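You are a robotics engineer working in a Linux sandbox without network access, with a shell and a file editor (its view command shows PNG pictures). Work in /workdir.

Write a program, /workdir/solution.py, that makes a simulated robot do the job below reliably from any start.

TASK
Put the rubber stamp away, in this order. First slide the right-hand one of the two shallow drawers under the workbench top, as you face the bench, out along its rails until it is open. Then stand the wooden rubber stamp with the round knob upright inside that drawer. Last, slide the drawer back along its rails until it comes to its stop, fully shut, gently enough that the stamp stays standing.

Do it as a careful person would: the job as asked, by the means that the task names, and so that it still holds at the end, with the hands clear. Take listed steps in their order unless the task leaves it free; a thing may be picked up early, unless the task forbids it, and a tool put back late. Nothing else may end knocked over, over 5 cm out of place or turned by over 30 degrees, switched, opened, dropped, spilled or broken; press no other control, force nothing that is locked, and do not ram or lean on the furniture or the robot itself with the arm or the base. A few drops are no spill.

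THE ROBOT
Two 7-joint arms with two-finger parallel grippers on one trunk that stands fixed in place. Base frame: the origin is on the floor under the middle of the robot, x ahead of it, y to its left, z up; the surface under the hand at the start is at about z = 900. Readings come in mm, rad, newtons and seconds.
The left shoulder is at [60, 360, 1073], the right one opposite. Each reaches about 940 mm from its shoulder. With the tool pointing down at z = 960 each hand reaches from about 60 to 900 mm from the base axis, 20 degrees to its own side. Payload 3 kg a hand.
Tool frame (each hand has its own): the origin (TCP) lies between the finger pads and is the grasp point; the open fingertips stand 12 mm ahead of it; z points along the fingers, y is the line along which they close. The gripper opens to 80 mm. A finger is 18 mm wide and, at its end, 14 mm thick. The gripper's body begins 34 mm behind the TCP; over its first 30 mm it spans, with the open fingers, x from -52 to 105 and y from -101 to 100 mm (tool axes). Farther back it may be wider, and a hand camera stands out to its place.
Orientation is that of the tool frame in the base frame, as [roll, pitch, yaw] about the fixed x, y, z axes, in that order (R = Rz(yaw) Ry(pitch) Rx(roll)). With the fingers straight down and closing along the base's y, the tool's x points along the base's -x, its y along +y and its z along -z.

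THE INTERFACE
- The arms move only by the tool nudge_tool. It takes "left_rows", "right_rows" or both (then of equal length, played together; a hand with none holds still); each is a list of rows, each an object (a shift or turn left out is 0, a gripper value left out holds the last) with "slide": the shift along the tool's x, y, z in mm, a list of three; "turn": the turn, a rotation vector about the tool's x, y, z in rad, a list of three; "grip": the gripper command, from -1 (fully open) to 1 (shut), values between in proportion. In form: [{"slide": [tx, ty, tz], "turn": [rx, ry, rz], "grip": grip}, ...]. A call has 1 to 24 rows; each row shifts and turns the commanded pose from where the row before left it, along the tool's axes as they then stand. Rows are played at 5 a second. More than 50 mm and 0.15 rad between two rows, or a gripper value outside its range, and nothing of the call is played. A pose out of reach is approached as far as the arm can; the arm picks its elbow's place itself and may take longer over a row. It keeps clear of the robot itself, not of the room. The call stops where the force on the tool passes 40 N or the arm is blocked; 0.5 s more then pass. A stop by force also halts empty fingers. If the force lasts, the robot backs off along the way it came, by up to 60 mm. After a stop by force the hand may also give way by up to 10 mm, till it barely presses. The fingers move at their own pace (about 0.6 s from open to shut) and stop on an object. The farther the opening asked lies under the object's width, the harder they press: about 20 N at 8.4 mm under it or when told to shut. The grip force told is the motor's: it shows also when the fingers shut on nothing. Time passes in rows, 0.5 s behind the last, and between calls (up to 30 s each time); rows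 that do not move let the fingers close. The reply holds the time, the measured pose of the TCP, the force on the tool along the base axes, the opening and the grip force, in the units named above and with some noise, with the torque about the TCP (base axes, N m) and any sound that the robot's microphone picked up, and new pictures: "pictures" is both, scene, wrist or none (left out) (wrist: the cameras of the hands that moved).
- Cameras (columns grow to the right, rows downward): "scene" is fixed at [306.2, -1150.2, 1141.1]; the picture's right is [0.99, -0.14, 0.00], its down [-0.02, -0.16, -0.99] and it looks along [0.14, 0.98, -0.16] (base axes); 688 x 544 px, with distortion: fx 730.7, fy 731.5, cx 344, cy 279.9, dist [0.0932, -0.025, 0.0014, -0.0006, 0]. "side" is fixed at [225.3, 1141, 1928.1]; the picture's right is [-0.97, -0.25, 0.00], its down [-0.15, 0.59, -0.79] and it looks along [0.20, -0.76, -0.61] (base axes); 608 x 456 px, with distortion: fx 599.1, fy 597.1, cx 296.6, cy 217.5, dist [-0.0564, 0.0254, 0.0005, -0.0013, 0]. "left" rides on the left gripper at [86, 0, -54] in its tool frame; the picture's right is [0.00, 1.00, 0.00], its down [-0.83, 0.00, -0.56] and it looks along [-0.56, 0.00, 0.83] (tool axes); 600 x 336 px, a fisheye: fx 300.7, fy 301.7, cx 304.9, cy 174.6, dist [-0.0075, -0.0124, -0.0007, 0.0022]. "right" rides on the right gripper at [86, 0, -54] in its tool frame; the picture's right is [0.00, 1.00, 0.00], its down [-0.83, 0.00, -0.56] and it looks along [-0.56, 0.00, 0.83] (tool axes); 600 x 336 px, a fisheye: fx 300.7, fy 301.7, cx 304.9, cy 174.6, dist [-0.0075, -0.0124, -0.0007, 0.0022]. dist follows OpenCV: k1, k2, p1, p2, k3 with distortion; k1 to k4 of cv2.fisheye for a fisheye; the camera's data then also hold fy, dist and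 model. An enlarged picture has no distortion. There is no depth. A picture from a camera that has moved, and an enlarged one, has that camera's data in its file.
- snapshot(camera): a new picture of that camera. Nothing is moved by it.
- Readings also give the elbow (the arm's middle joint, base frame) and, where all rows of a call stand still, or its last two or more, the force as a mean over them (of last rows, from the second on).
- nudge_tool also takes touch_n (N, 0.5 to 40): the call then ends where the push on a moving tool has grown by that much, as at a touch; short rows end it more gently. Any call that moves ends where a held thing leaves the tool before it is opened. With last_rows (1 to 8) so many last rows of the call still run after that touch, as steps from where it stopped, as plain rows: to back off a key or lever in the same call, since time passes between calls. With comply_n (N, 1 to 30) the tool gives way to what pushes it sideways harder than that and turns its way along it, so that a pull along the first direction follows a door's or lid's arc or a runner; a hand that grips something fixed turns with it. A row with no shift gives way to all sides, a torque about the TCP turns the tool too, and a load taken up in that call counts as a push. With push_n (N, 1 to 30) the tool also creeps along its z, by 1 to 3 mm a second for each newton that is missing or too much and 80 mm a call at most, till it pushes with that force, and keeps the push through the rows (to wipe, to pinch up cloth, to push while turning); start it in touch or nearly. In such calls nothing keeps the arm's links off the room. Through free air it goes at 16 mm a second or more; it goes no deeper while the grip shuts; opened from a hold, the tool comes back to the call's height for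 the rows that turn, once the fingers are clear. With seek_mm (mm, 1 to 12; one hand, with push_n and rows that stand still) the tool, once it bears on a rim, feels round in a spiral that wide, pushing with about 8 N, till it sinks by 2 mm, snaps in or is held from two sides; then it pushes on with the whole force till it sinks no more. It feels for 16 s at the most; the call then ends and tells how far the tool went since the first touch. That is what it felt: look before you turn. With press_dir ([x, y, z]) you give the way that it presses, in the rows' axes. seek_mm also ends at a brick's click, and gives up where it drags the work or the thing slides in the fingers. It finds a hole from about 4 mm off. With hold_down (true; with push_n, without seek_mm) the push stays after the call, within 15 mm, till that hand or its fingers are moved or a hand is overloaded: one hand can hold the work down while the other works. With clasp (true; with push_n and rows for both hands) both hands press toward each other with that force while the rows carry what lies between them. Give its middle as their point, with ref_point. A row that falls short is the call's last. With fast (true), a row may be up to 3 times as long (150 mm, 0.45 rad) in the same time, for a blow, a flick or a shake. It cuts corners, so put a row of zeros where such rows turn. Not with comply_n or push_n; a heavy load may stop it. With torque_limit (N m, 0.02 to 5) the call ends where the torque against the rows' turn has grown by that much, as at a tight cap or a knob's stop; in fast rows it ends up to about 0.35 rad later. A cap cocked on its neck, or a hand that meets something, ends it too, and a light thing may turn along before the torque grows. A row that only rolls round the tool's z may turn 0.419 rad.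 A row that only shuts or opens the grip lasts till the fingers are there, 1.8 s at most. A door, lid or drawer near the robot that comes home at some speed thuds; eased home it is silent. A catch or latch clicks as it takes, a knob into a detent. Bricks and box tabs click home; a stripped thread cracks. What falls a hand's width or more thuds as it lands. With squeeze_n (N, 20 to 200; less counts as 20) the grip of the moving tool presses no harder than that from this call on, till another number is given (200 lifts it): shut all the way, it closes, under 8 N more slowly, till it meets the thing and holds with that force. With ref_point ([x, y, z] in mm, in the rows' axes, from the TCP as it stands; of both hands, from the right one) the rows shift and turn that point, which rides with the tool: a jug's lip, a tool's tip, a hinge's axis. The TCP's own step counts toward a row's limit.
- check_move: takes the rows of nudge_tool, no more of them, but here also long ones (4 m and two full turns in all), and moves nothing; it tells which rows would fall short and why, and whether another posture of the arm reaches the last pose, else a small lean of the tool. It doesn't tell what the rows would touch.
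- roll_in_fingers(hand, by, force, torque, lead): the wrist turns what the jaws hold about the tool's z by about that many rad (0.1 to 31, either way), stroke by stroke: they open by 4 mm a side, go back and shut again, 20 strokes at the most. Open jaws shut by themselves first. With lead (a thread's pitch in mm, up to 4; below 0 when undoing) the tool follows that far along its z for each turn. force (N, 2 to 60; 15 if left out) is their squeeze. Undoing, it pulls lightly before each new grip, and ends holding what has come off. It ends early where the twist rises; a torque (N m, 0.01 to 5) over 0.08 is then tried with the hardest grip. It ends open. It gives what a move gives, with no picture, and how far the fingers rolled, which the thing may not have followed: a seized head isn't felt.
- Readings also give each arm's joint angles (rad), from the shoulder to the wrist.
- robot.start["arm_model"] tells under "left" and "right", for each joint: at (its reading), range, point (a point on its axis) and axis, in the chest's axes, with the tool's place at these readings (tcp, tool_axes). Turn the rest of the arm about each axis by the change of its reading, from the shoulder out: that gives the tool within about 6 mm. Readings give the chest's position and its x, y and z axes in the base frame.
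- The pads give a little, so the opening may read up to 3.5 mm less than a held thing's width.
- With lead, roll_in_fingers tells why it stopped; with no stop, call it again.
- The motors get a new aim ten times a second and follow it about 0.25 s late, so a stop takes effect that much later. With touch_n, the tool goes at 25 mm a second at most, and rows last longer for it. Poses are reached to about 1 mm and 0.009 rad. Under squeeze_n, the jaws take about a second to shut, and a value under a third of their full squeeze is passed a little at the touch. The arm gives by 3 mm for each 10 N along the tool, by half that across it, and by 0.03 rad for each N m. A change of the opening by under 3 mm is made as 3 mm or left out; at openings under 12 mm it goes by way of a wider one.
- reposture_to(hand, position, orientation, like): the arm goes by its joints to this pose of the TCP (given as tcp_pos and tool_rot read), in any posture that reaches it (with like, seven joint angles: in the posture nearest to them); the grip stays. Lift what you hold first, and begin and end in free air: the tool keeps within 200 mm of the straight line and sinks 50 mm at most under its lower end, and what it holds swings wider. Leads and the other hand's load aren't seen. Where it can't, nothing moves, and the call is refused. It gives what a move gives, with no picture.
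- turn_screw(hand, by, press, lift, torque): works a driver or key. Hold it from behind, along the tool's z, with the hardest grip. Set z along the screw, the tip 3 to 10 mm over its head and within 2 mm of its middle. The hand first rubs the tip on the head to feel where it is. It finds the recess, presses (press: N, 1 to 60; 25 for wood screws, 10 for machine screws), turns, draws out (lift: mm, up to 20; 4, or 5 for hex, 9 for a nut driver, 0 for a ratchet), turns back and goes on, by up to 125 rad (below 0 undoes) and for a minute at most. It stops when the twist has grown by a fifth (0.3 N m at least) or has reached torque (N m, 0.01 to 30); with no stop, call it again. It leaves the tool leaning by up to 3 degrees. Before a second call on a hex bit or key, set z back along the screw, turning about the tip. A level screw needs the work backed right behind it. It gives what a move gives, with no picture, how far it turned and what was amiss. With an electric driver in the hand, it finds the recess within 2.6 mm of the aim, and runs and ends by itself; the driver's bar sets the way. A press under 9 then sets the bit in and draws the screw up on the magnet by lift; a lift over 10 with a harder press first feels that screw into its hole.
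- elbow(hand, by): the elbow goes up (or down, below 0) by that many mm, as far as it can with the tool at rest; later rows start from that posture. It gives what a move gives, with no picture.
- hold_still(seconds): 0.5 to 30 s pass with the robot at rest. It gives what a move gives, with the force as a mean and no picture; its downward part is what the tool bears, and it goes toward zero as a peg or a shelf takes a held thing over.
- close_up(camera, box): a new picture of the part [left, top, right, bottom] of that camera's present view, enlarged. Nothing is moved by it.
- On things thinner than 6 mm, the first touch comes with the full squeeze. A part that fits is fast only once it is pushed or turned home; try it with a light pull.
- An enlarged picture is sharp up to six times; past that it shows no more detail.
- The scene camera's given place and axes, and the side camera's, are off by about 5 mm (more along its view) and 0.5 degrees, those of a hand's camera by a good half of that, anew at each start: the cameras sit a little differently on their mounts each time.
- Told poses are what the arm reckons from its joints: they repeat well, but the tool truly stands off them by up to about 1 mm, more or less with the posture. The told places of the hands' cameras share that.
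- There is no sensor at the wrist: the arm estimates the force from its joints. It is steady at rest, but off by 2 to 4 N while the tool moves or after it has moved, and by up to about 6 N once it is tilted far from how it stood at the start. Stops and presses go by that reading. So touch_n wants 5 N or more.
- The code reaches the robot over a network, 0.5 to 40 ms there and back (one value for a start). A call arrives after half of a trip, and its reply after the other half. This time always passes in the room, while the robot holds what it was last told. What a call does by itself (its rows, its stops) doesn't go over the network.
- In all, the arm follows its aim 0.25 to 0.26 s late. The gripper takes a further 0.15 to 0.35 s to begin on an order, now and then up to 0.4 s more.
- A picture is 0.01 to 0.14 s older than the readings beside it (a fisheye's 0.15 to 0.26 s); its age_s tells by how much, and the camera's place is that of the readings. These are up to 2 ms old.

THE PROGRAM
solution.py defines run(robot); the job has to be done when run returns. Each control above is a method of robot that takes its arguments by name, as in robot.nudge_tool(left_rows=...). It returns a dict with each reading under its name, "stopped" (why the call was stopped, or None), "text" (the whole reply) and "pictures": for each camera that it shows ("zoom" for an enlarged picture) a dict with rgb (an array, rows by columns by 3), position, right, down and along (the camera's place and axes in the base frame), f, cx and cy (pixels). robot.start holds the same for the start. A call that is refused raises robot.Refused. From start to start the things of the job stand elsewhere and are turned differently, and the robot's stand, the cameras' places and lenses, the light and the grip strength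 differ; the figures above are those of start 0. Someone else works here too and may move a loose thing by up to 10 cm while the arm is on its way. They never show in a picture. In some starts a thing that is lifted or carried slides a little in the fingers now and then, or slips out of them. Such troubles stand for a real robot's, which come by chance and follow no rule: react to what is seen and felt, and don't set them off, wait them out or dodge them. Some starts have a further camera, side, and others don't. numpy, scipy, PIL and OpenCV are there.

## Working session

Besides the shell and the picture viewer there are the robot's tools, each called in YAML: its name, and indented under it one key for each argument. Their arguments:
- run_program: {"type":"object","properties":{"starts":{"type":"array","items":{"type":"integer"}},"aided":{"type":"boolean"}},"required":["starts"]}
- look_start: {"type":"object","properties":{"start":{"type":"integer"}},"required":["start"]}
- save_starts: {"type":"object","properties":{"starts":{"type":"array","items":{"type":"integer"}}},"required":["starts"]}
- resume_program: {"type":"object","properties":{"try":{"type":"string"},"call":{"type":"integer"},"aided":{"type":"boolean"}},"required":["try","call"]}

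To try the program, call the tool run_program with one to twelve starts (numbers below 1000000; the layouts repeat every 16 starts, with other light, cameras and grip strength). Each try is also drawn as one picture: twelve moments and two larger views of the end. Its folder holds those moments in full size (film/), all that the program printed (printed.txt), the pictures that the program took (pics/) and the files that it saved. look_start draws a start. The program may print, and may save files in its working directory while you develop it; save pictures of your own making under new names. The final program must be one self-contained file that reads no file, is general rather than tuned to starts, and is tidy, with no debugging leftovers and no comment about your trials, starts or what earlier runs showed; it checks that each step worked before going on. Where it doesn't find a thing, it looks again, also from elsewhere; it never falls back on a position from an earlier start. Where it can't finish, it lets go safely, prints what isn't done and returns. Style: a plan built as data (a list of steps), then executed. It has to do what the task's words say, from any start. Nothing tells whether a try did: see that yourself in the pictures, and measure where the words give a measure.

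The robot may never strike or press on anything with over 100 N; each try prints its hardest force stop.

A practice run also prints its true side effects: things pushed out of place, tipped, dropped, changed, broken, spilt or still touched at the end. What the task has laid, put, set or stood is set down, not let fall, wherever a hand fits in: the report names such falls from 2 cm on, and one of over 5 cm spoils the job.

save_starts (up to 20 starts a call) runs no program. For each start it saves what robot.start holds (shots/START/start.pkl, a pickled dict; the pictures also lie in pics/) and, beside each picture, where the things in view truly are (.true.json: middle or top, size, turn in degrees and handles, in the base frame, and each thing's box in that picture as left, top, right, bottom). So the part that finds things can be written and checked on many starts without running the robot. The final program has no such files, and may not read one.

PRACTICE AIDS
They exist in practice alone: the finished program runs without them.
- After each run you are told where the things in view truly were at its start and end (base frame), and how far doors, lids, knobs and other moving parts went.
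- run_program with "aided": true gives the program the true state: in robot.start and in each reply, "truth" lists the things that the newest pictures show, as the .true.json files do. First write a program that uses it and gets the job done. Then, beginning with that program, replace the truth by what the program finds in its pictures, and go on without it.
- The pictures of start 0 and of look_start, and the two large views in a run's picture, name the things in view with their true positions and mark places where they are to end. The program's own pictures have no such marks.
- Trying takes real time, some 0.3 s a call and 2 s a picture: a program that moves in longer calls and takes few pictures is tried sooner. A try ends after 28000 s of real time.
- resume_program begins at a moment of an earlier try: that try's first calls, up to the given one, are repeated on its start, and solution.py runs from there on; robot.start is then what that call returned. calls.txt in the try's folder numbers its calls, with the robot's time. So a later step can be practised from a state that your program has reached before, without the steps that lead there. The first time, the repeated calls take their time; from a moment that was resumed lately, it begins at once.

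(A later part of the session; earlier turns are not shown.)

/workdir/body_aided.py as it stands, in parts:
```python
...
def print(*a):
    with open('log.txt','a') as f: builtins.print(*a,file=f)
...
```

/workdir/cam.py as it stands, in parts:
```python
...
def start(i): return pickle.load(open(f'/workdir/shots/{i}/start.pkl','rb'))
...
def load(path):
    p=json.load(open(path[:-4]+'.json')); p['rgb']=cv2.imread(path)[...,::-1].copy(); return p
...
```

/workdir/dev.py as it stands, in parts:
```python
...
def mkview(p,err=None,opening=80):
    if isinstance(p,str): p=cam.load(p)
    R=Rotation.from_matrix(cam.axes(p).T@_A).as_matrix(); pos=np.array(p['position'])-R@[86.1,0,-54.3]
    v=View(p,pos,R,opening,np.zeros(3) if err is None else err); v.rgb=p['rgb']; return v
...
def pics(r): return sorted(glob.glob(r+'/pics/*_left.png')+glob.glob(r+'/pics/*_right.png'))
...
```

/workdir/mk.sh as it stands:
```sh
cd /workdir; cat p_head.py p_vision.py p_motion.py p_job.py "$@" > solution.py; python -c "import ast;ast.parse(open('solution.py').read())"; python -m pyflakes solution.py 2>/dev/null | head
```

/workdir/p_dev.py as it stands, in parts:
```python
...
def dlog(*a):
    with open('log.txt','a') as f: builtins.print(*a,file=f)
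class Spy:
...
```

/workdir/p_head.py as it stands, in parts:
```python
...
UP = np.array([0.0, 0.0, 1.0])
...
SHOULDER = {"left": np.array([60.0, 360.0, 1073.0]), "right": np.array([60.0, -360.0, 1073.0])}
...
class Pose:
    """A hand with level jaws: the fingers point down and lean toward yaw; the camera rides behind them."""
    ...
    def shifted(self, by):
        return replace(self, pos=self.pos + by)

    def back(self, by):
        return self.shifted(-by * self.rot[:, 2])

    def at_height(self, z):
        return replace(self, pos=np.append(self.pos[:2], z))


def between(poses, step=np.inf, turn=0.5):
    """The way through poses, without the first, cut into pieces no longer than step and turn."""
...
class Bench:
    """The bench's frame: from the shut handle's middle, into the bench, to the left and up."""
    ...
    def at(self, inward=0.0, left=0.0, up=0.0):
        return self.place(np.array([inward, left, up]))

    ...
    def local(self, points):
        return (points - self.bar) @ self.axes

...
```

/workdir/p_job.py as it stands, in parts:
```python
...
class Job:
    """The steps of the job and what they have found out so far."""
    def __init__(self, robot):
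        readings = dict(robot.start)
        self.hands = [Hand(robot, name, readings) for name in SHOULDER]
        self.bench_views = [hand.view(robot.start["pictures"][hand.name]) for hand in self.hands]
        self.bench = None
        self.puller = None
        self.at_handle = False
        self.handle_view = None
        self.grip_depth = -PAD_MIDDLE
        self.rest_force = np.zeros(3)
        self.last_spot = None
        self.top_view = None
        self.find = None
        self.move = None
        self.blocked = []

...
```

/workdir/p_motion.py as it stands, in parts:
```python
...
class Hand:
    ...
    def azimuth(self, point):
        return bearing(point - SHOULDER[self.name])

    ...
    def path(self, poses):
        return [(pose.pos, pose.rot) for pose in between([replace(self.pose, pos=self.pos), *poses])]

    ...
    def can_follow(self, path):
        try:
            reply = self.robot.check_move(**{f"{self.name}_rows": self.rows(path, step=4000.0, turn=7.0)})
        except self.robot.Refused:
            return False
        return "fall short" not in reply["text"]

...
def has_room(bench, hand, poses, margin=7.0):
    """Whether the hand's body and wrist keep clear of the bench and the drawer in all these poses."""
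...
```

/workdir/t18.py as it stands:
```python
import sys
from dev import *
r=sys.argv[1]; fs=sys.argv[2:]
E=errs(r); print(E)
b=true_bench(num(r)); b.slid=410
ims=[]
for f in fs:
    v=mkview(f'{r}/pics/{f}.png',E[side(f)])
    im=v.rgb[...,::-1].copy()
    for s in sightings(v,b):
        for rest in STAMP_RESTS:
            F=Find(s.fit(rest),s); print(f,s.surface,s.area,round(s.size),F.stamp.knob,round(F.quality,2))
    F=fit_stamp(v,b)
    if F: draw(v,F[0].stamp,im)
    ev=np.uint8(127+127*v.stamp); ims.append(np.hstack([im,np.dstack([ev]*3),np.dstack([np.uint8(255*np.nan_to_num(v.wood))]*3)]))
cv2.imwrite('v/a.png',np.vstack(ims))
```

run_program:
  starts: [201,202,203,204,205,206,207,208,209,210,211,212]

```text
start 201: the program ran to its end; ended at 224 s after 122 calls; force stops 0; side effects: none; picture: runs/022_start201/film.png
truly, at the start (base frame, mm): right dispatch bench drawer middle [795.0, 91.0, 778.0], slid to 0.0 (shut 0.0, open 415.0); rubber stamp middle [809.0, 33.0, 939.0], turned -177.0 degrees; desk fan vanes middle [851.0, -270.0, 1165.0], turned to 0.0 degrees (shut 0.0, open 180.0); stock card middle [688.0, 300.0, 900.0], turned -85.0 degrees; desk fan speed dial middle [823.0, -270.0, 947.0], turned to 0.0 degrees (shut 0.0, open 120.0); stock card middle [698.0, 460.0, 900.0], turned -90.0 degrees; desk fan middle [893.0, -270.0, 1099.0], turned -90.0 degrees; ink pad middle [798.0, 210.0, 907.0], turned -90.0 degrees
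truly, at the end (base frame, mm): right dispatch bench drawer middle [795.0, 91.0, 778.0], slid to 0.0 (shut 0.0, open 415.0); rubber stamp middle [842.0, 36.0, 786.0], turned 117.0 degrees
truly, parts that move: right dispatch bench drawer slides from 0 (shut) to 415 (open) mm: 0 at the start, 0 to 415 on the way, 0 at the end; desk fan vanes turns from 0 (shut) to 180 (open) degrees: 0 at the start, 0 to 0 on the way, 0 at the end; desk fan speed dial turns from 0 (shut) to 120 (open) degrees: 0 at the start, 0 to 0 on the way, 0 at the end; ink pad lid turns from 0 (shut) to 180 (open) degrees: 180 at the start, 180 to 180 on the way, 180 at the end; spray bottle trigger turns from 0 (shut) to 20 (open) degrees: -0 at the start, -0 to -0 on the way, -0 at the end
The stamp stands in the drawer and the drawer is shut.

start 202: the program ran to its end; ended at 247 s after 149 calls; force stops 0; side effects: none; picture: runs/022_start202/film.png
truly, at the start (base frame, mm): right dispatch bench drawer middle [795.0, 41.0, 778.0], slid to 0.0 (shut 0.0, open 415.0); rubber stamp middle [716.0, 8.0, 939.0], turned 46.0 degrees; stock card middle [688.0, 250.0, 900.0], turned -85.0 degrees; stock card middle [698.0, 410.0, 900.0], turned -90.0 degrees; desk fan vanes middle [851.0, -320.0, 1165.0], turned to 0.0 degrees (shut 0.0, open 180.0); desk fan speed dial middle [823.0, -320.0, 947.0], turned to 0.0 degrees (shut 0.0, open 120.0); ink pad middle [830.0, 160.0, 907.0], turned -90.0 degrees; boxed bulb middle [728.0, 570.0, 957.0], turned -77.0 degrees
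truly, at the end (base frame, mm): right dispatch bench drawer middle [795.0, 41.0, 778.0], slid to 0.0 (shut 0.0, open 415.0); rubber stamp middle [845.0, 13.0, 786.0], turned 1.0 degrees
truly, parts that move: right dispatch bench drawer slides from 0 (shut) to 415 (open) mm: 0 at the start, 0 to 415 on the way, 0 at the end; desk fan vanes turns from 0 (shut) to 180 (open) degrees: 0 at the start, 0 to 0 on the way, 0 at the end; desk fan speed dial turns from 0 (shut) to 120 (open) degrees: 0 at the start, 0 to 0 on the way, 0 at the end; ink pad lid turns from 0 (shut) to 180 (open) degrees: 180 at the start, 180 to 180 on the way, 180 at the end
Could not move the stamp: the held thing left the tool.
Could not bring the hand to the stamp: the stamp is not as it seemed from farther off.
The stamp stands in the drawer and the drawer is shut.

start 203: the program ran to its end; ended at 232 s after 117 calls; force stops 0; side effects: none; picture: runs/022_start203/film.png
truly, at the start (base frame, mm): right dispatch bench drawer middle [845.0, 41.0, 778.0], slid to 0.0 (shut 0.0, open 415.0); rubber stamp middle [795.0, -70.0, 939.0], turned -35.0 degrees; desk fan vanes middle [901.0, -320.0, 1165.0], turned to 0.0 degrees (shut 0.0, open 180.0); stock card middle [738.0, 250.0, 900.0], turned -85.0 degrees; desk fan speed dial middle [873.0, -320.0, 947.0], turned to 0.0 degrees (shut 0.0, open 120.0); ink pad middle [841.0, 160.0, 907.0], turned -90.0 degrees; desk fan middle [943.0, -320.0, 1099.0], turned -90.0 degrees; stock card middle [748.0, 410.0, 900.0], turned -90.0 degrees; ink pad lid middle [913.0, 160.0, 902.0], turned to 180.0 degrees (shut 0.0, open 180.0)
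truly, at the end (base frame, mm): right dispatch bench drawer middle [845.0, 41.0, 778.0], slid to 0.0 (shut 0.0, open 415.0); rubber stamp middle [894.0, -73.0, 786.0], turned 34.0 degrees
truly, parts that move: right dispatch bench drawer slides from 0 (shut) to 415 (open) mm: 0 at the start, 0 to 415 on the way, 0 at the end; desk fan vanes turns from 0 (shut) to 180 (open) degrees: 0 at the start, 0 to 0 on the way, 0 at the end; desk fan speed dial turns from 0 (shut) to 120 (open) degrees: 0 at the start, 0 to 0 on the way, 0 at the end; ink pad lid turns from 0 (shut) to 180 (open) degrees: 180 at the start, 180 to 180 on the way, 180 at the end; spray bottle trigger turns from 0 (shut) to 20 (open) degrees: -0 at the start, -0 to -0 on the way, -0 at the end
The stamp stands in the drawer and the drawer is shut.

start 204: the program ran to its end; ended at 191 s after 110 calls; force stops 0; side effects: none; picture: runs/022_start204/film.png
truly, at the start (base frame, mm): right dispatch bench drawer middle [895.0, -9.0, 778.0], slid to 0.0 (shut 0.0, open 415.0); rubber stamp middle [757.0, -24.0, 939.0], turned -129.0 degrees; stock card middle [788.0, 200.0, 900.0], turned -85.0 degrees; stock card middle [798.0, 360.0, 900.0], turned -90.0 degrees; boxed bulb middle [828.0, 520.0, 957.0], turned -77.0 degrees; desk fan vanes middle [951.0, -370.0, 1165.0], turned to 0.0 degrees (shut 0.0, open 180.0); boxed bulb middle [798.0, 630.0, 957.0], turned -90.0 degrees
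truly, at the end (base frame, mm): right dispatch bench drawer middle [895.0, -9.0, 778.0], slid to 0.0 (shut 0.0, open 415.0); rubber stamp middle [944.0, -26.0, 786.0], turned -155.0 degrees
truly, parts that move: right dispatch bench drawer slides from 0 (shut) to 415 (open) mm: 0 at the start, 0 to 415 on the way, 0 at the end; desk fan vanes turns from 0 (shut) to 180 (open) degrees: 0 at the start, 0 to 0 on the way, 0 at the end; ink pad lid turns from 0 (shut) to 180 (open) degrees: 180 at the start, 180 to 180 on the way, 180 at the end; desk fan speed dial turns from 0 (shut) to 120 (open) degrees: 0 at the start, 0 to 0 on the way, 0 at the end
The stamp stands in the drawer and the drawer is shut.

start 205: the program ran to its end; ended at 217 s after 119 calls; force stops 1, the hardest at 40 N; side effects: none; picture: runs/022_start205/film.png
truly, at the start (base frame, mm): right dispatch bench drawer middle [845.0, 41.0, 778.0], slid to 0.0 (shut 0.0, open 415.0); rubber stamp middle [917.0, 277.0, 939.0], turned -76.0 degrees; stock card middle [748.0, 410.0, 900.0], turned -90.0 degrees; boxed bulb middle [778.0, 570.0, 957.0], turned -77.0 degrees; boxed bulb middle [748.0, 680.0, 957.0], turned -90.0 degrees; stock card middle [738.0, 250.0, 900.0], turned -85.0 degrees
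truly, at the end (base frame, mm): right dispatch bench drawer middle [845.0, 41.0, 778.0], slid to 0.0 (shut 0.0, open 415.0); rubber stamp middle [895.0, 176.0, 786.0], turned -159.0 degrees
truly, parts that move: right dispatch bench drawer slides from 0 (shut) to 415 (open) mm: 0 at the start, 0 to 415 on the way, 0 at the end; ink pad lid turns from 0 (shut) to 180 (open) degrees: 180 at the start, 180 to 180 on the way, 180 at the end; desk fan speed dial turns from 0 (shut) to 120 (open) degrees: 0 at the start, 0 to 0 on the way, 0 at the end; right open carton flap turns from 0 (shut) to 150 (open) degrees: 118 at the start, 118 to 118 on the way, 118 at the end; front open carton flap turns from 0 (shut) to 150 (open) degrees: 135 at the start, 135 to 135 on the way, 135 at the end
The stamp stands in the drawer and the drawer is shut.

start 206: the program ran to its end; ended at 221 s after 119 calls; force stops 0; side effects: none; picture: runs/022_start206/film.png
truly, at the start (base frame, mm): right dispatch bench drawer middle [845.0, 91.0, 778.0], slid to 0.0 (shut 0.0, open 415.0); rubber stamp middle [864.0, 83.0, 939.0], turned 128.0 degrees; desk fan speed dial middle [873.0, -270.0, 947.0], turned to 0.0 degrees (shut 0.0, open 120.0); desk fan vanes middle [901.0, -270.0, 1165.0], turned to 0.0 degrees (shut 0.0, open 180.0); stock card middle [738.0, 300.0, 900.0], turned -85.0 degrees; desk fan middle [943.0, -270.0, 1099.0], turned -90.0 degrees; sponge middle [968.0, 20.0, 916.0]; stock card middle [748.0, 460.0, 900.0], turned -90.0 degrees
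truly, at the end (base frame, mm): right dispatch bench drawer middle [845.0, 91.0, 778.0], slid to 0.0 (shut 0.0, open 415.0); rubber stamp middle [891.0, 90.0, 786.0], turned 57.0 degrees
truly, parts that move: right dispatch bench drawer slides from 0 (shut) to 415 (open) mm: 0 at the start, 0 to 415 on the way, 0 at the end; desk fan speed dial turns from 0 (shut) to 120 (open) degrees: 0 at the start, 0 to 0 on the way, 0 at the end; desk fan vanes turns from 0 (shut) to 180 (open) degrees: 0 at the start, 0 to 0 on the way, 0 at the end; ink pad lid turns from 0 (shut) to 180 (open) degrees: 180 at the start, 180 to 180 on the way, 180 at the end; spray bottle trigger turns from 0 (shut) to 20 (open) degrees: -0 at the start, -0 to -0 on the way, -0 at the end
The stamp stands in the drawer and the drawer is shut.

start 207: the program ran to its end; ended at 172 s after 107 calls; force stops 0; side effects: none; picture: runs/022_start207/film.png
truly, at the start (base frame, mm): right dispatch bench drawer middle [662.0, -533.0, 778.0], slid to 0.0 (shut 0.0, open 415.0); rubber stamp middle [486.0, -561.0, 939.0], turned 122.0 degrees; desk fan vanes middle [446.0, -828.0, 1165.0], turned to 0.0 degrees (shut 0.0, open 180.0); desk fan speed dial middle [426.0, -808.0, 947.0], turned to 0.0 degrees (shut 0.0, open 120.0); desk fan middle [476.0, -858.0, 1099.0], turned -135.0 degrees; sponge middle [699.0, -670.0, 916.0]; ink pad middle [769.0, -472.0, 907.0], turned -135.0 degrees; stock card middle [734.0, -310.0, 900.0], turned -130.0 degrees
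truly, at the end (base frame, mm): right dispatch bench drawer middle [662.0, -533.0, 778.0], slid to -0.0 (shut 0.0, open 415.0); rubber stamp middle [535.0, -607.0, 786.0], turned 102.0 degrees; desk fan vanes middle [446.0, -828.0, 1165.0], turned to 0.0 degrees (shut 0.0, open 180.0)
truly, parts that move: right dispatch bench drawer slides from 0 (shut) to 415 (open) mm: 0 at the start, 0 to 239.4 on the way, -0 at the end; desk fan vanes turns from 0 (shut) to 180 (open) degrees: 0 at the start, 0 to 0 on the way, 0 at the end; desk fan speed dial turns from 0 (shut) to 120 (open) degrees: 0 at the start, 0 to 0 on the way, 0 at the end; ink pad lid turns from 0 (shut) to 180 (open) degrees: 180 at the start, 180 to 180 on the way, 180 at the end; spray bottle trigger turns from 0 (shut) to 20 (open) degrees: -0 at the start, -0 to -0 on the way, -0 at the end
The stamp stands in the drawer and the drawer is shut.

start 208: the program ran to its end; ended at 214 s after 119 calls; force stops 0; side effects: none; picture: runs/022_start208/film.png
truly, at the start (base frame, mm): right dispatch bench drawer middle [795.0, -9.0, 778.0], slid to 0.0 (shut 0.0, open 415.0); rubber stamp middle [799.0, 105.0, 939.0], turned -138.0 degrees; desk fan vanes middle [851.0, -370.0, 1165.0], turned to 0.0 degrees (shut 0.0, open 180.0); desk fan speed dial middle [823.0, -370.0, 947.0], turned to 0.0 degrees (shut 0.0, open 120.0); desk fan middle [893.0, -370.0, 1099.0], turned -90.0 degrees; stock card middle [688.0, 200.0, 900.0], turned -85.0 degrees; stock card middle [698.0, 360.0, 900.0], turned -90.0 degrees; sponge middle [918.0, -80.0, 916.0]; boxed bulb middle [728.0, 520.0, 957.0], turned -77.0 degrees; ink pad middle [882.0, 157.0, 907.0], turned -90.0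 degrees; boxed bulb middle [698.0, 630.0, 957.0], turned -90.0 degrees
truly, at the end (base frame, mm): right dispatch bench drawer middle [795.0, -9.0, 778.0], slid to -0.0 (shut 0.0, open 415.0); rubber stamp middle [846.0, 102.0, 786.0], turned -118.0 degrees
truly, parts that move: right dispatch bench drawer slides from 0 (shut) to 415 (open) mm: 0 at the start, 0 to 415 on the way, -0 at the end; desk fan vanes turns from 0 (shut) to 180 (open) degrees: 0 at the start, 0 to 0 on the way, 0 at the end; desk fan speed dial turns from 0 (shut) to 120 (open) degrees: 0 at the start, 0 to 0 on the way, 0 at the end; ink pad lid turns from 0 (shut) to 180 (open) degrees: 180 at the start, 180 to 180 on the way, 180 at the end; right open carton flap turns from 0 (shut) to 150 (open) degrees: 118 at the start, 118 to 118 on the way, 118 at the end; spray bottle trigger turns from 0 (shut) to 20 (open) degrees: -0 at the start, -0 to -0 on the way, -0 at the end
The stamp stands in the drawer and the drawer is shut.

start 209: the program ran to its end; ended at 225 s after 120 calls; force stops 0; side effects: none; picture: runs/022_start209/film.png
truly, at the start (base frame, mm): right dispatch bench drawer middle [795.0, 91.0, 778.0], slid to 0.0 (shut 0.0, open 415.0); rubber stamp middle [703.0, 91.0, 939.0], turned -91.0 degrees; stock card middle [688.0, 300.0, 900.0], turned -85.0 degrees; desk fan vanes middle [851.0, -270.0, 1165.0], turned to 0.0 degrees (shut 0.0, open 180.0); desk fan speed dial middle [823.0, -270.0, 947.0], turned to 0.0 degrees (shut 0.0, open 120.0); stock card middle [698.0, 460.0, 900.0], turned -90.0 degrees; desk fan middle [893.0, -270.0, 1099.0], turned -90.0 degrees; sponge middle [918.0, 20.0, 916.0]; ink pad middle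 [790.0, 210.0, 907.0], turned -90.0 degrees; boxed bulb middle [728.0, 620.0, 957.0], turned -77.0 degrees
truly, at the end (base frame, mm): right dispatch bench drawer middle [795.0, 91.0, 778.0], slid to 0.0 (shut 0.0, open 415.0); rubber stamp middle [844.0, 87.0, 786.0], turned -105.0 degrees
truly, parts that move: right dispatch bench drawer slides from 0 (shut) to 415 (open) mm: 0 at the start, 0 to 415 on the way, 0 at the end; desk fan vanes turns from 0 (shut) to 180 (open) degrees: 0 at the start, 0 to 0 on the way, 0 at the end; desk fan speed dial turns from 0 (shut) to 120 (open) degrees: 0 at the start, 0 to 0 on the way, 0 at the end; ink pad lid turns from 0 (shut) to 180 (open) degrees: 180 at the start, 180 to 180 on the way, 180 at the end
The stamp stands in the drawer and the drawer is shut.

start 210: the program ran to its end; ended at 199 s after 135 calls; force stops 1, the hardest at 40 N; side effects: stamp tipped; picture: runs/022_start210/film.png
truly, at the start (base frame, mm): right dispatch bench drawer middle [795.0, 41.0, 778.0], slid to 0.0 (shut 0.0, open 415.0); rubber stamp middle [660.0, 70.0, 939.0], turned 54.0 degrees; desk fan vanes middle [851.0, -320.0, 1165.0], turned to 0.0 degrees (shut 0.0, open 180.0); desk fan speed dial middle [823.0, -320.0, 947.0], turned to 0.0 degrees (shut 0.0, open 120.0); stock card middle [688.0, 250.0, 900.0], turned -85.0 degrees; desk fan middle [893.0, -320.0, 1099.0], turned -90.0 degrees; stock card middle [698.0, 410.0, 900.0], turned -90.0 degrees; sponge middle [918.0, -30.0, 916.0]
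truly, at the end (base frame, mm): right dispatch bench drawer middle [380.0, 41.0, 778.0], slid to 415.0 (shut 0.0, open 415.0); rubber stamp middle [441.0, -56.0, 763.0], turned -34.0 degrees; right dispatch bench drawer inside top [482.0, 41.0, 747.0], turned -90.0 degrees; stock card middle [688.0, 250.0, 900.0], turned -85.0 degrees
truly, parts that move: right dispatch bench drawer slides from 0 (shut) to 415 (open) mm: 0 at the start, 0 to 415 on the way, 415 at the end; desk fan vanes turns from 0 (shut) to 180 (open) degrees: 0 at the start, 0 to 0 on the way, 0 at the end; desk fan speed dial turns from 0 (shut) to 120 (open) degrees: 0 at the start, 0 to 0 on the way, 0 at the end; ink pad lid turns from 0 (shut) to 180 (open) degrees: 180 at the start, 180 to 180 on the way, 180 at the end
Could not move the stamp: the held thing left the tool.
Could not bring the hand to the stamp: something is in the way of the hand.
Could not bring the hand to the stamp: the arm cannot reach that far.
Could not find the stamp: the arm cannot reach that far.
Could not find the stamp: the arm cannot reach that far.
Not done: find the stamp; choose how to take the stamp; bring the hand to the stamp; move the stamp; see the stamp standing in the drawer; slide the drawer in; ease the drawer home; feel that the drawer is shut; take the hands clear.

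start 211: the program ran to its end; ended at 223 s after 120 calls; force stops 0; side effects: none; picture: runs/022_start211/film.png
truly, at the start (base frame, mm): right dispatch bench drawer middle [845.0, 91.0, 778.0], slid to 0.0 (shut 0.0, open 415.0); rubber stamp middle [673.0, 169.0, 939.0], turned -167.0 degrees; stock card middle [738.0, 300.0, 900.0], turned -85.0 degrees; stock card middle [748.0, 460.0, 900.0], turned -90.0 degrees; desk fan vanes middle [901.0, -270.0, 1165.0], turned to 0.0 degrees (shut 0.0, open 180.0); desk fan speed dial middle [873.0, -270.0, 947.0], turned to 0.0 degrees (shut 0.0, open 120.0); boxed bulb middle [778.0, 620.0, 957.0], turned -77.0 degrees; desk fan middle [943.0, -270.0, 1099.0], turned -90.0 degrees
truly, at the end (base frame, mm): right dispatch bench drawer middle [845.0, 91.0, 778.0], slid to 0.0 (shut 0.0, open 415.0); rubber stamp middle [892.0, 159.0, 786.0], turned -174.0 degrees
truly, parts that move: right dispatch bench drawer slides from 0 (shut) to 415 (open) mm: 0 at the start, 0 to 415 on the way, 0 at the end; desk fan vanes turns from 0 (shut) to 180 (open) degrees: 0 at the start, 0 to 0 on the way, 0 at the end; desk fan speed dial turns from 0 (shut) to 120 (open) degrees: 0 at the start, 0 to 0 on the way, 0 at the end; ink pad lid turns from 0 (shut) to 180 (open) degrees: 180 at the start, 180 to 180 on the way, 180 at the end
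The stamp stands in the drawer and the drawer is shut.

start 212: the program ran to its end; ended at 216 s after 118 calls; force stops 0; side effects: none; picture: runs/022_start212/film.png
truly, at the start (base frame, mm): right dispatch bench drawer middle [845.0, 91.0, 778.0], slid to 0.0 (shut 0.0, open 415.0); rubber stamp middle [846.0, 276.0, 939.0], turned -33.0 degrees; stock card middle [748.0, 460.0, 900.0], turned -90.0 degrees; boxed bulb middle [778.0, 620.0, 957.0], turned -77.0 degrees; stock card middle [738.0, 300.0, 900.0], turned -85.0 degrees; boxed bulb middle [748.0, 730.0, 957.0], turned -90.0 degrees; desk fan vanes middle [901.0, -270.0, 1165.0], turned to 0.0 degrees (shut 0.0, open 180.0)
truly, at the end (base frame, mm): right dispatch bench drawer middle [845.0, 91.0, 778.0], slid to -0.0 (shut 0.0, open 415.0); rubber stamp middle [895.0, 241.0, 786.0], turned 18.0 degrees
truly, parts that move: right dispatch bench drawer slides from 0 (shut) to 415 (open) mm: 0 at the start, 0 to 415 on the way, -0 at the end; desk fan vanes turns from 0 (shut) to 180 (open) degrees: 0 at the start, 0 to 0 on the way, 0 at the end; ink pad lid turns from 0 (shut) to 180 (open) degrees: 180 at the start, 180 to 180 on the way, 180 at the end; desk fan speed dial turns from 0 (shut) to 120 (open) degrees: 0 at the start, 0 to 0 on the way, 0 at the end; right open carton flap turns from 0 (shut) to 150 (open) degrees: 118 at the start, 118 to 118 on the way, 118 at the end; front open carton flap turns from 0 (shut) to 150 (open) degrees: 135 at the start, 135 to 135 on the way, 135 at the end
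The stamp stands in the drawer and the drawer is shut.
```

View /workdir/runs/022_start210/film.png

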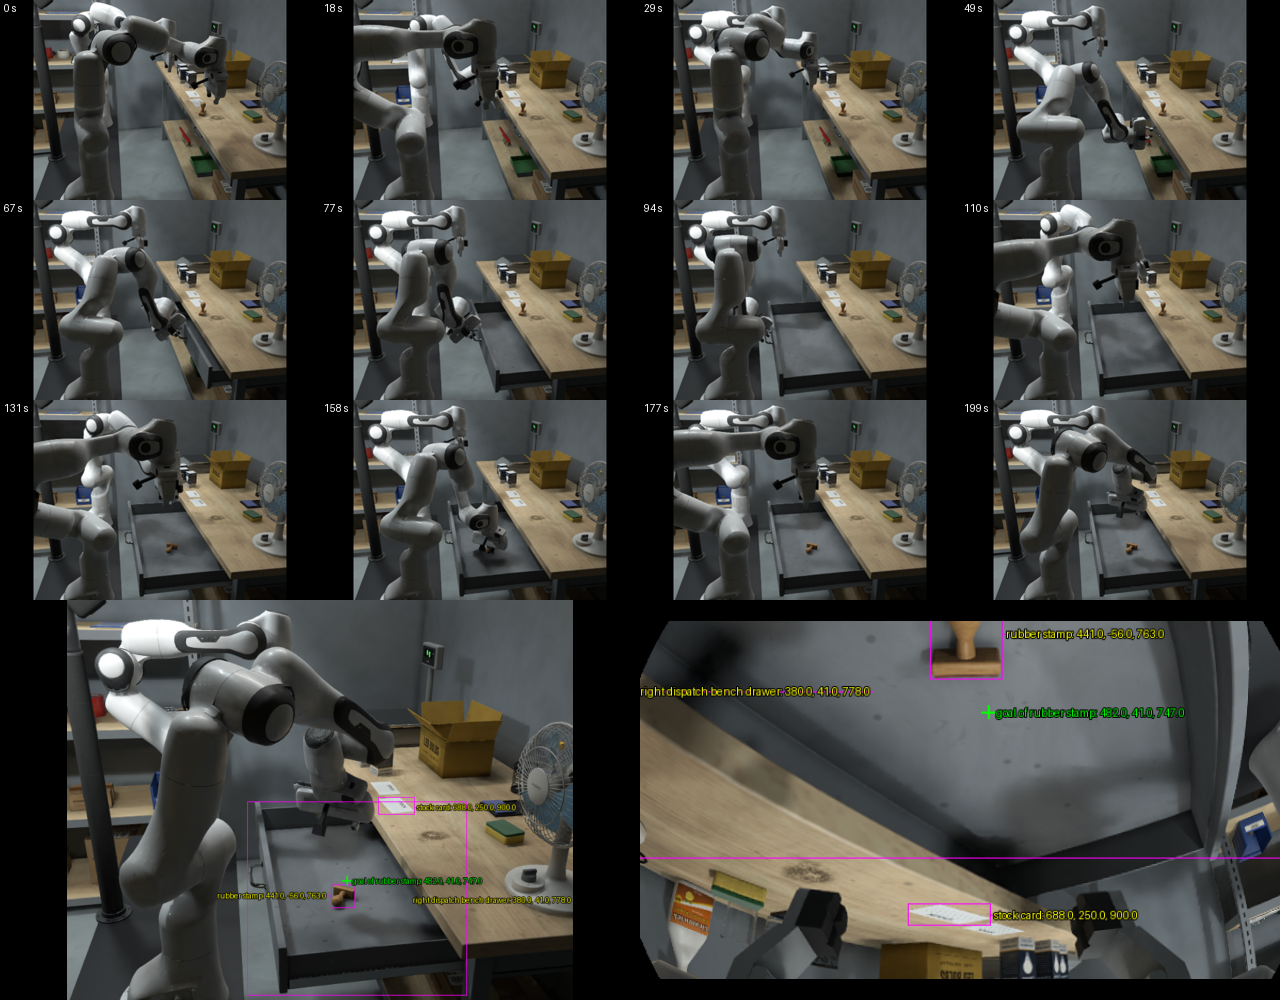

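```bash
cd /workdir && awk '{printf "%s %s %s (%.1f); ",$1,$2,$4,$2-a; a=$2}' runs/022_start210/calls.txt | cut -d';' -f70- ; ls runs/022_start210/pics | grep png | tr '\n' ' '; python - <<'E'
import glob,numpy as np
from dev import *
for f in pics('runs/022_start210')[7:]:
    v=mkview(f); R=v.tool_rot; print(f[-13:],v.tool_pos,'z',R[:,2],'y',R[:,1])
E
```

```text
 70 122.7 nudge_tool (2.9); 71 123.8 hold_still (1.1); 72 123.8 snapshot (0.0); 73 125.6 nudge_tool (1.8); 74 127.1 nudge_tool (1.5); 75 129.1 nudge_tool (2.0); 76 130.8 nudge_tool (1.7); 77 130.9 check_move (0.1); 78 133.0 nudge_tool (2.1); 79 134.1 hold_still (1.1); 80 134.1 snapshot (0.0); 81 134.3 check_move (0.2); 82 136.0 nudge_tool (1.7); 83 137.1 hold_still (1.1); 84 137.1 snapshot (0.0); 85 137.3 check_move (0.2); 86 139.1 nudge_tool (1.8); 87 140.2 hold_still (1.1); 88 140.2 snapshot (0.0); 89 142.7 nudge_tool (2.5); 90 142.7 check_move (0.0); 91 142.7 check_move (0.0); 92 145.4 nudge_tool (2.7); 93 148.1 nudge_tool (2.7); 94 149.2 hold_still (1.1); 95 149.2 snapshot (0.0); 96 151.0 nudge_tool (1.8); 97 152.1 hold_still (1.1); 98 152.1 snapshot (0.0); 99 154.3 nudge_tool (2.2); 100 155.2 nudge_tool (0.9); 101 158.1 nudge_tool (2.9); 102 159.6 nudge_tool (1.5); 103 161.9 nudge_tool (2.3); 104 163.7 reposture_to (1.8); 105 164.8 nudge_tool (1.1); 106 164.8 check_move (0.0); 107 165.9 nudge_tool (1.1); 108 167.0 hold_still (1.1); 109 167.1 snapshot (0.1); 110 170.3 nudge_tool (3.2); 111 171.0 nudge_tool (0.7); 112 171.0 check_move (0.0); 113 173.6 nudge_tool (2.6); 114 174.7 hold_still (1.1); 115 174.7 snapshot (0.0); 116 177.2 nudge_tool (2.5); 117 177.2 check_move (0.0); 118 177.2 check_move (0.0); 119 179.3 nudge_tool (2.1); 120 182.8 nudge_tool (3.5); 121 183.9 hold_still (1.1); 122 183.9 snapshot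 (0.0); 123 185.6 nudge_tool (1.7); 124 186.7 hold_still (1.1); 125 186.7 snapshot (0.0); 126 189.0 nudge_tool (2.3); 127 189.9 nudge_tool (0.9); 128 191.6 nudge_tool (1.7); 129 193.3 nudge_tool (1.7); 130 195.2 nudge_tool (1.9); 131 196.3 nudge_tool (1.1); 132 196.3 check_move (0.0); 133 197.1 nudge_tool (0.8); 134 198.2 nudge_tool (1.1); 135 198.9 nudge_tool (0.7); 
000_left.png 000_right.png 000_scene.png 000_side.png 006_left.png 009_right.png 015_right.png 021_left.png 034_right.png 077_left.png 083_left.png 087_left.png 092_left.png 101_left.png 105_left.png 110_left.png 118_right.png 121_right.png 134_right.png 140_left.png 148_right.png 152_right.png /077_left.png [ 519.91   39.21 1139.38] z [ 0.34 -0.   -0.94] y [ 0.01  1.   -0.  ]
/083_left.png [ 650.37   72.81 1067.47] z [ 0.06 -0.03 -1.  ] y [0.44 0.9  0.  ]
/087_left.png [ 654.06   71.18 1018.39] z [ 0.07 -0.03 -1.  ] y [0.44 0.9  0.  ]
/092_left.png [657.24  70.03 958.37] z [ 0.07 -0.04 -1.  ] y [ 0.44  0.9  -0.  ]
/101_left.png [ 453.86   69.54 1014.69] z [-0.1  0.  -1. ] y [0. 1. 0.]
/105_left.png [ 318.87   40.06 1014.71] z [-0.1  0.  -1. ] y [0. 1. 0.]
/110_left.png [ 399.46  106.59 1014.49] z [-0.1  0.  -1. ] y [0. 1. 0.]
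118_right.png [428.56 -76.43 872.28] z [ 0. -0. -1.] y [-0.81  0.58 -0.  ]
121_right.png [429.31 -72.71 821.89] z [-0.01 -0.   -1.  ] y [-0.81  0.58  0.  ]
134_right.png [ 399.8   -73.58 1015.04] z [-0.1  0.  -1. ] y [0. 1. 0.]
/140_left.png [ 397.45  105.78 1014.93] z [-0.1  0.  -1. ] y [ 0.  1. -0.]
148_right.png [ 402.34 -109.03  865.4 ] z [ 0.23  0.32 -0.92] y [-0.82  0.58  0.  ]
152_right.png [416.17 -92.06 820.  ] z [ 0.22  0.32 -0.92] y [-0.82  0.57  0.01]
```

```bash
cd /workdir && python t18.py runs/022_start210 118_right 121_right 152_right && python -c "
import cv2; im=cv2.imread('v/a.png'); cv2.imwrite('v/a.png',im[:,:1200])"; cat > solution.py <<'E'
def run(robot):
    print("\n".join(l for l in robot.start["text"].split("\n") if not l.startswith(("left_","chest"))))
E
```

```text
{'left': array([-1.61,  2.27, -2.7 ]), 'right': array([ 2.58,  0.3 , -0.12])}
118_right 747.0 5372 2163 [434.31 -60.16 809.  ] 0.45
118_right 747.0 5372 2163 [429.64 -72.71 762.17] 0.88
118_right 747.0 5372 2163 [445.67 -20.2  762.  ] 0.62
121_right 747.0 8293 1996 [430.94 -67.95 809.  ] 0.17
121_right 747.0 8293 1996 [429.35 -72.31 762.17] 0.86
121_right 747.0 8293 1996 [444.32 -22.73 762.  ] 0.56
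152_right 747.0 6593 1519 [461.11 -26.44 809.  ] 0.09
152_right 747.0 6593 1519 [429.2  -72.69 762.17] 0.83
152_right 747.0 6593 1519 [471.14 -41.04 762.  ] 0.28
```

View /workdir/v/a.png

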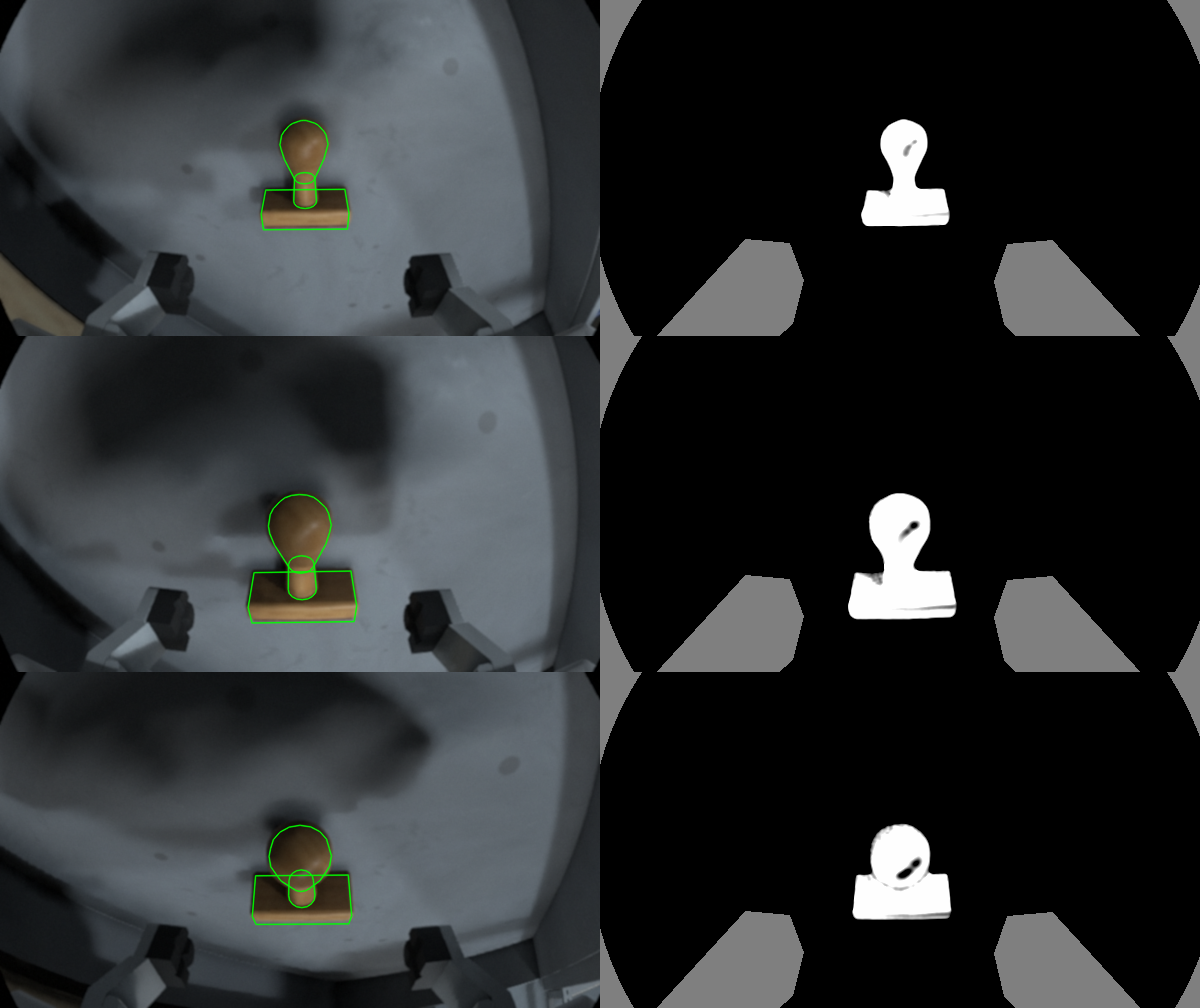

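resume_program:
  try: "runs/022_start210"
  call: 101

```text
start 210: the program ran to its end; ended at 158 s after 0 calls; force stops 1, the hardest at 40 N; side effects: stamp tipped; bench drawer2 is still touched; picture: runs/023_start210/film.png
truly, at the start (base frame, mm): right dispatch bench drawer middle [795.0, 41.0, 778.0], slid to 0.0 (shut 0.0, open 415.0); rubber stamp middle [660.0, 70.0, 939.0], turned 54.0 degrees; desk fan vanes middle [851.0, -320.0, 1165.0], turned to 0.0 degrees (shut 0.0, open 180.0); desk fan speed dial middle [823.0, -320.0, 947.0], turned to 0.0 degrees (shut 0.0, open 120.0); stock card middle [688.0, 250.0, 900.0], turned -85.0 degrees; desk fan middle [893.0, -320.0, 1099.0], turned -90.0 degrees; stock card middle [698.0, 410.0, 900.0], turned -90.0 degrees; sponge middle [918.0, -30.0, 916.0]
truly, at the end (base frame, mm): right dispatch bench drawer middle [380.0, 41.0, 778.0], slid to 415.0 (shut 0.0, open 415.0); rubber stamp middle [441.0, -56.0, 763.0], turned -34.0 degrees; right dispatch bench drawer inside top [482.0, 41.0, 747.0], turned -90.0 degrees; stock card middle [688.0, 250.0, 900.0], turned -85.0 degrees
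truly, parts that move: right dispatch bench drawer slides from 0 (shut) to 415 (open) mm: 0 at the start, 0 to 415 on the way, 415 at the end; desk fan vanes turns from 0 (shut) to 180 (open) degrees: 0 at the start, 0 to 0 on the way, 0 at the end; desk fan speed dial turns from 0 (shut) to 120 (open) degrees: 0 at the start, 0 to 0 on the way, 0 at the end; ink pad lid turns from 0 (shut) to 180 (open) degrees: 180 at the start, 180 to 180 on the way, 180 at the end
clock: 158.1
right_tcp_pos: [432.3, -68.9, 759.6]
right_tool_rot: [-3.138, 0.0, -2.181]
right_contact_force: [-0.7, 0.6, 0.6]
right_ft_torque: [-0.11, -0.05, -0.11]
right_gripper_width: 45.8
right_grasp_force: 0.1
right_joint angles: [0.995, 0.48, -0.255, 2.429, 0.435, 0.271, -0.613]
right_elbow: [194.9, -189.0, 1316.0]
right joints allow a turn about the tool's z of: [3.142, -4.189]
stops so far: 1, the hardest at 40 N
stopped in row 12 (right hand): the force on the tool passed its limit at 40 N (the readings are from after the stop); the commanded pose is now the measured one
```

resume_program:
  try: "runs/022_start210"
  call: 128

```text
start 210: the program ran to its end; ended at 192 s after 0 calls; force stops 1, the hardest at 40 N; side effects: stamp tipped; picture: runs/024_start210/film.png
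truly, at the start (base frame, mm): right dispatch bench drawer middle [795.0, 41.0, 778.0], slid to 0.0 (shut 0.0, open 415.0); rubber stamp middle [660.0, 70.0, 939.0], turned 54.0 degrees; desk fan vanes middle [851.0, -320.0, 1165.0], turned to 0.0 degrees (shut 0.0, open 180.0); desk fan speed dial middle [823.0, -320.0, 947.0], turned to 0.0 degrees (shut 0.0, open 120.0); stock card middle [688.0, 250.0, 900.0], turned -85.0 degrees; desk fan middle [893.0, -320.0, 1099.0], turned -90.0 degrees; stock card middle [698.0, 410.0, 900.0], turned -90.0 degrees; sponge middle [918.0, -30.0, 916.0]
truly, at the end (base frame, mm): right dispatch bench drawer middle [380.0, 41.0, 778.0], slid to 415.0 (shut 0.0, open 415.0); rubber stamp middle [441.0, -56.0, 763.0], turned -34.0 degrees; right dispatch bench drawer inside top [482.0, 41.0, 747.0], turned -90.0 degrees; stock card middle [688.0, 250.0, 900.0], turned -85.0 degrees
truly, parts that move: right dispatch bench drawer slides from 0 (shut) to 415 (open) mm: 0 at the start, 0 to 415 on the way, 415 at the end; desk fan vanes turns from 0 (shut) to 180 (open) degrees: 0 at the start, 0 to 0 on the way, 0 at the end; desk fan speed dial turns from 0 (shut) to 120 (open) degrees: 0 at the start, 0 to 0 on the way, 0 at the end
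clock: 191.6
right_tcp_pos: [427.1, -77.5, 783.3]
right_tool_rot: [3.131, 0.403, -2.183]
right_contact_force: [-2.4, -0.1, 0.1]
right_ft_torque: [0.04, -0.28, -0.27]
right_gripper_width: 45.8
right_grasp_force: 0.1
right_joint angles: [2.857, -0.822, -2.08, 2.501, 1.112, -0.557, -1.648]
right_elbow: [328.9, -363.0, 1259.0]
right hand out of reach, approached as far as the arm can: row 6 (row 6: joint 1, 6 at its end (1 is at the shoulder); short by 5.0 mm and 0.0 rad)
right joints allow a turn about the tool's z of: [3.665, -1.92]
stops so far: 1, the hardest at 40 N
```

```bash
cd /workdir && cat > p_test.py <<'E'


def run(robot):
    global SPY
    robot=SPY=Spy(robot)
    st=dict(robot.hold_still(seconds=0.5)); st['pictures']={n:robot.snapshot(camera=n)['pictures'][n] for n in SHOULDER}
    robot.start=st
    job=Job(robot); job.bench=bench=Bench(np.array([613.9,40.,798.]),0.,414.)
    job.hands[0].parked=True
    hand=job.hands[1]
    hand.pose=Pose(hand.pos,0.957,0.4)
    now=hand.pose
    inward,left,up=bench.local(hand.pos)
    out=now.at_height(bench.top_z+130); clear=bench.at(np.clip(inward,-190,-150),left,300)
    for name,poses in dict(fixed=[out,replace(out,pos=clear)],back=[now.back(250),replace(out,pos=clear)],unlean=[replace(out,lean=0),Pose(clear,now.yaw)],
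        unturn=[now.shifted(60*UP),Pose(out.pos,hand.azimuth(out.pos)),Pose(clear,hand.azimuth(clear))], inlean=[replace(out,lean=-0.3),Pose(clear,now.yaw,-0.3)]).items():
        dlog(name,has_room(bench,hand,between([now,*poses],step=25),margin=3),hand.can_follow(hand.path(poses)))
    for by in (100,):
        r=robot.elbow(hand='right',by=by); hand.readings.update(r); dlog('elbow',r['right_joint angles'],r['right_elbow'],r['text'][-200:])
    dlog(hand.can_follow(hand.path([out,replace(out,pos=clear)])))
E
sh mk.sh p_dev.py p_test.py; python - <<'E'
import pickle,glob
s=pickle.load(open(sorted(glob.glob('/workdir/shots/*/start.pkl'))[0],'rb'))
m=s['arm_model']['right']; print([j['range'] for j in (m['joints'] if 'joints' in m else m)])
E
```

```text
Traceback (most recent call last):
  File "<stdin>", line 3, in <module>
TypeError: string indices must be integers, not 'str'
```

resume_program:
  try: "runs/022_start210"
  call: 128

```text
start 210: the program ran to its end; ended at 194 s after 10 calls; force stops 0; side effects: stamp tipped; picture: runs/025_start210/film.png
truly, at the start (base frame, mm): right dispatch bench drawer middle [795.0, 41.0, 778.0], slid to 0.0 (shut 0.0, open 415.0); rubber stamp middle [660.0, 70.0, 939.0], turned 54.0 degrees; desk fan vanes middle [851.0, -320.0, 1165.0], turned to 0.0 degrees (shut 0.0, open 180.0); desk fan speed dial middle [823.0, -320.0, 947.0], turned to 0.0 degrees (shut 0.0, open 120.0); stock card middle [688.0, 250.0, 900.0], turned -85.0 degrees; desk fan middle [893.0, -320.0, 1099.0], turned -90.0 degrees; stock card middle [698.0, 410.0, 900.0], turned -90.0 degrees; sponge middle [918.0, -30.0, 916.0]
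truly, at the end (base frame, mm): right dispatch bench drawer middle [380.0, 41.0, 778.0], slid to 415.0 (shut 0.0, open 415.0); rubber stamp middle [441.0, -56.0, 763.0], turned -34.0 degrees; right dispatch bench drawer inside top [482.0, 41.0, 747.0], turned -90.0 degrees; stock card middle [688.0, 250.0, 900.0], turned -85.0 degrees
truly, parts that move: right dispatch bench drawer slides from 0 (shut) to 415 (open) mm: 0 at the start, 0 to 415 on the way, 415 at the end; desk fan vanes turns from 0 (shut) to 180 (open) degrees: 0 at the start, 0 to 0 on the way, 0 at the end; desk fan speed dial turns from 0 (shut) to 120 (open) degrees: 0 at the start, 0 to 0 on the way, 0 at the end
```

```bash
cd /workdir && cat runs/025_start210/log.txt | cut -c1-300
```

```text
     check: r 2 right hand would fall short: row 1, 2 (row 1: joint 5, 6 at its end (1 is at the shoulder); short by 29.0 mm and 0.017 rad; anothe
fixed True False
     check: r 2 right hand would fall short: row 2 (row 2: joint 5, 6 at its end (1 is at the shoulder); short by 130.0 mm and 0.0 rad; another po
back True False
     check: r 2 right hand would fall short: row 1, 2 (row 1: joint 1, 6 at its end (1 is at the shoulder); short by 172.0 mm and 0.297 rad; anoth
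unlean True False
     check: r 3 right hand would fall short: row 2, 3 (row 2: joint 1, 6 at its end (1 is at the shoulder); short by 129.0 mm and 0.349 rad; anoth
unturn True False
     check: r 3 right hand would fall short: row 1, 2, 3 (row 1: joint 1, 6 at its end (1 is at the shoulder); short by 92.0 mm and 0.262 rad; ano
inlean True False
elbow [2.857, -0.822, -2.08, 2.501, 1.112, -0.559, -1.648] [328.9, -363.0, 1259.0] ght hand out of reach, approached as far as the arm can: row 1
chest position: [-0.0, -0.2, 1072.8]
chest axes: [[1.0, 0.0, 0.0], [0.0, 1.0, 0.0], [0.0, 0.0, 1.0]]
stops so far: 1, the hardest at 40 N
     check: r 2 right hand would fall short: row 1, 2 (row 1: joint 5, 6 at its end (1 is at the shoulder); short by 29.0 mm and 0.017 rad; anothe
False
```

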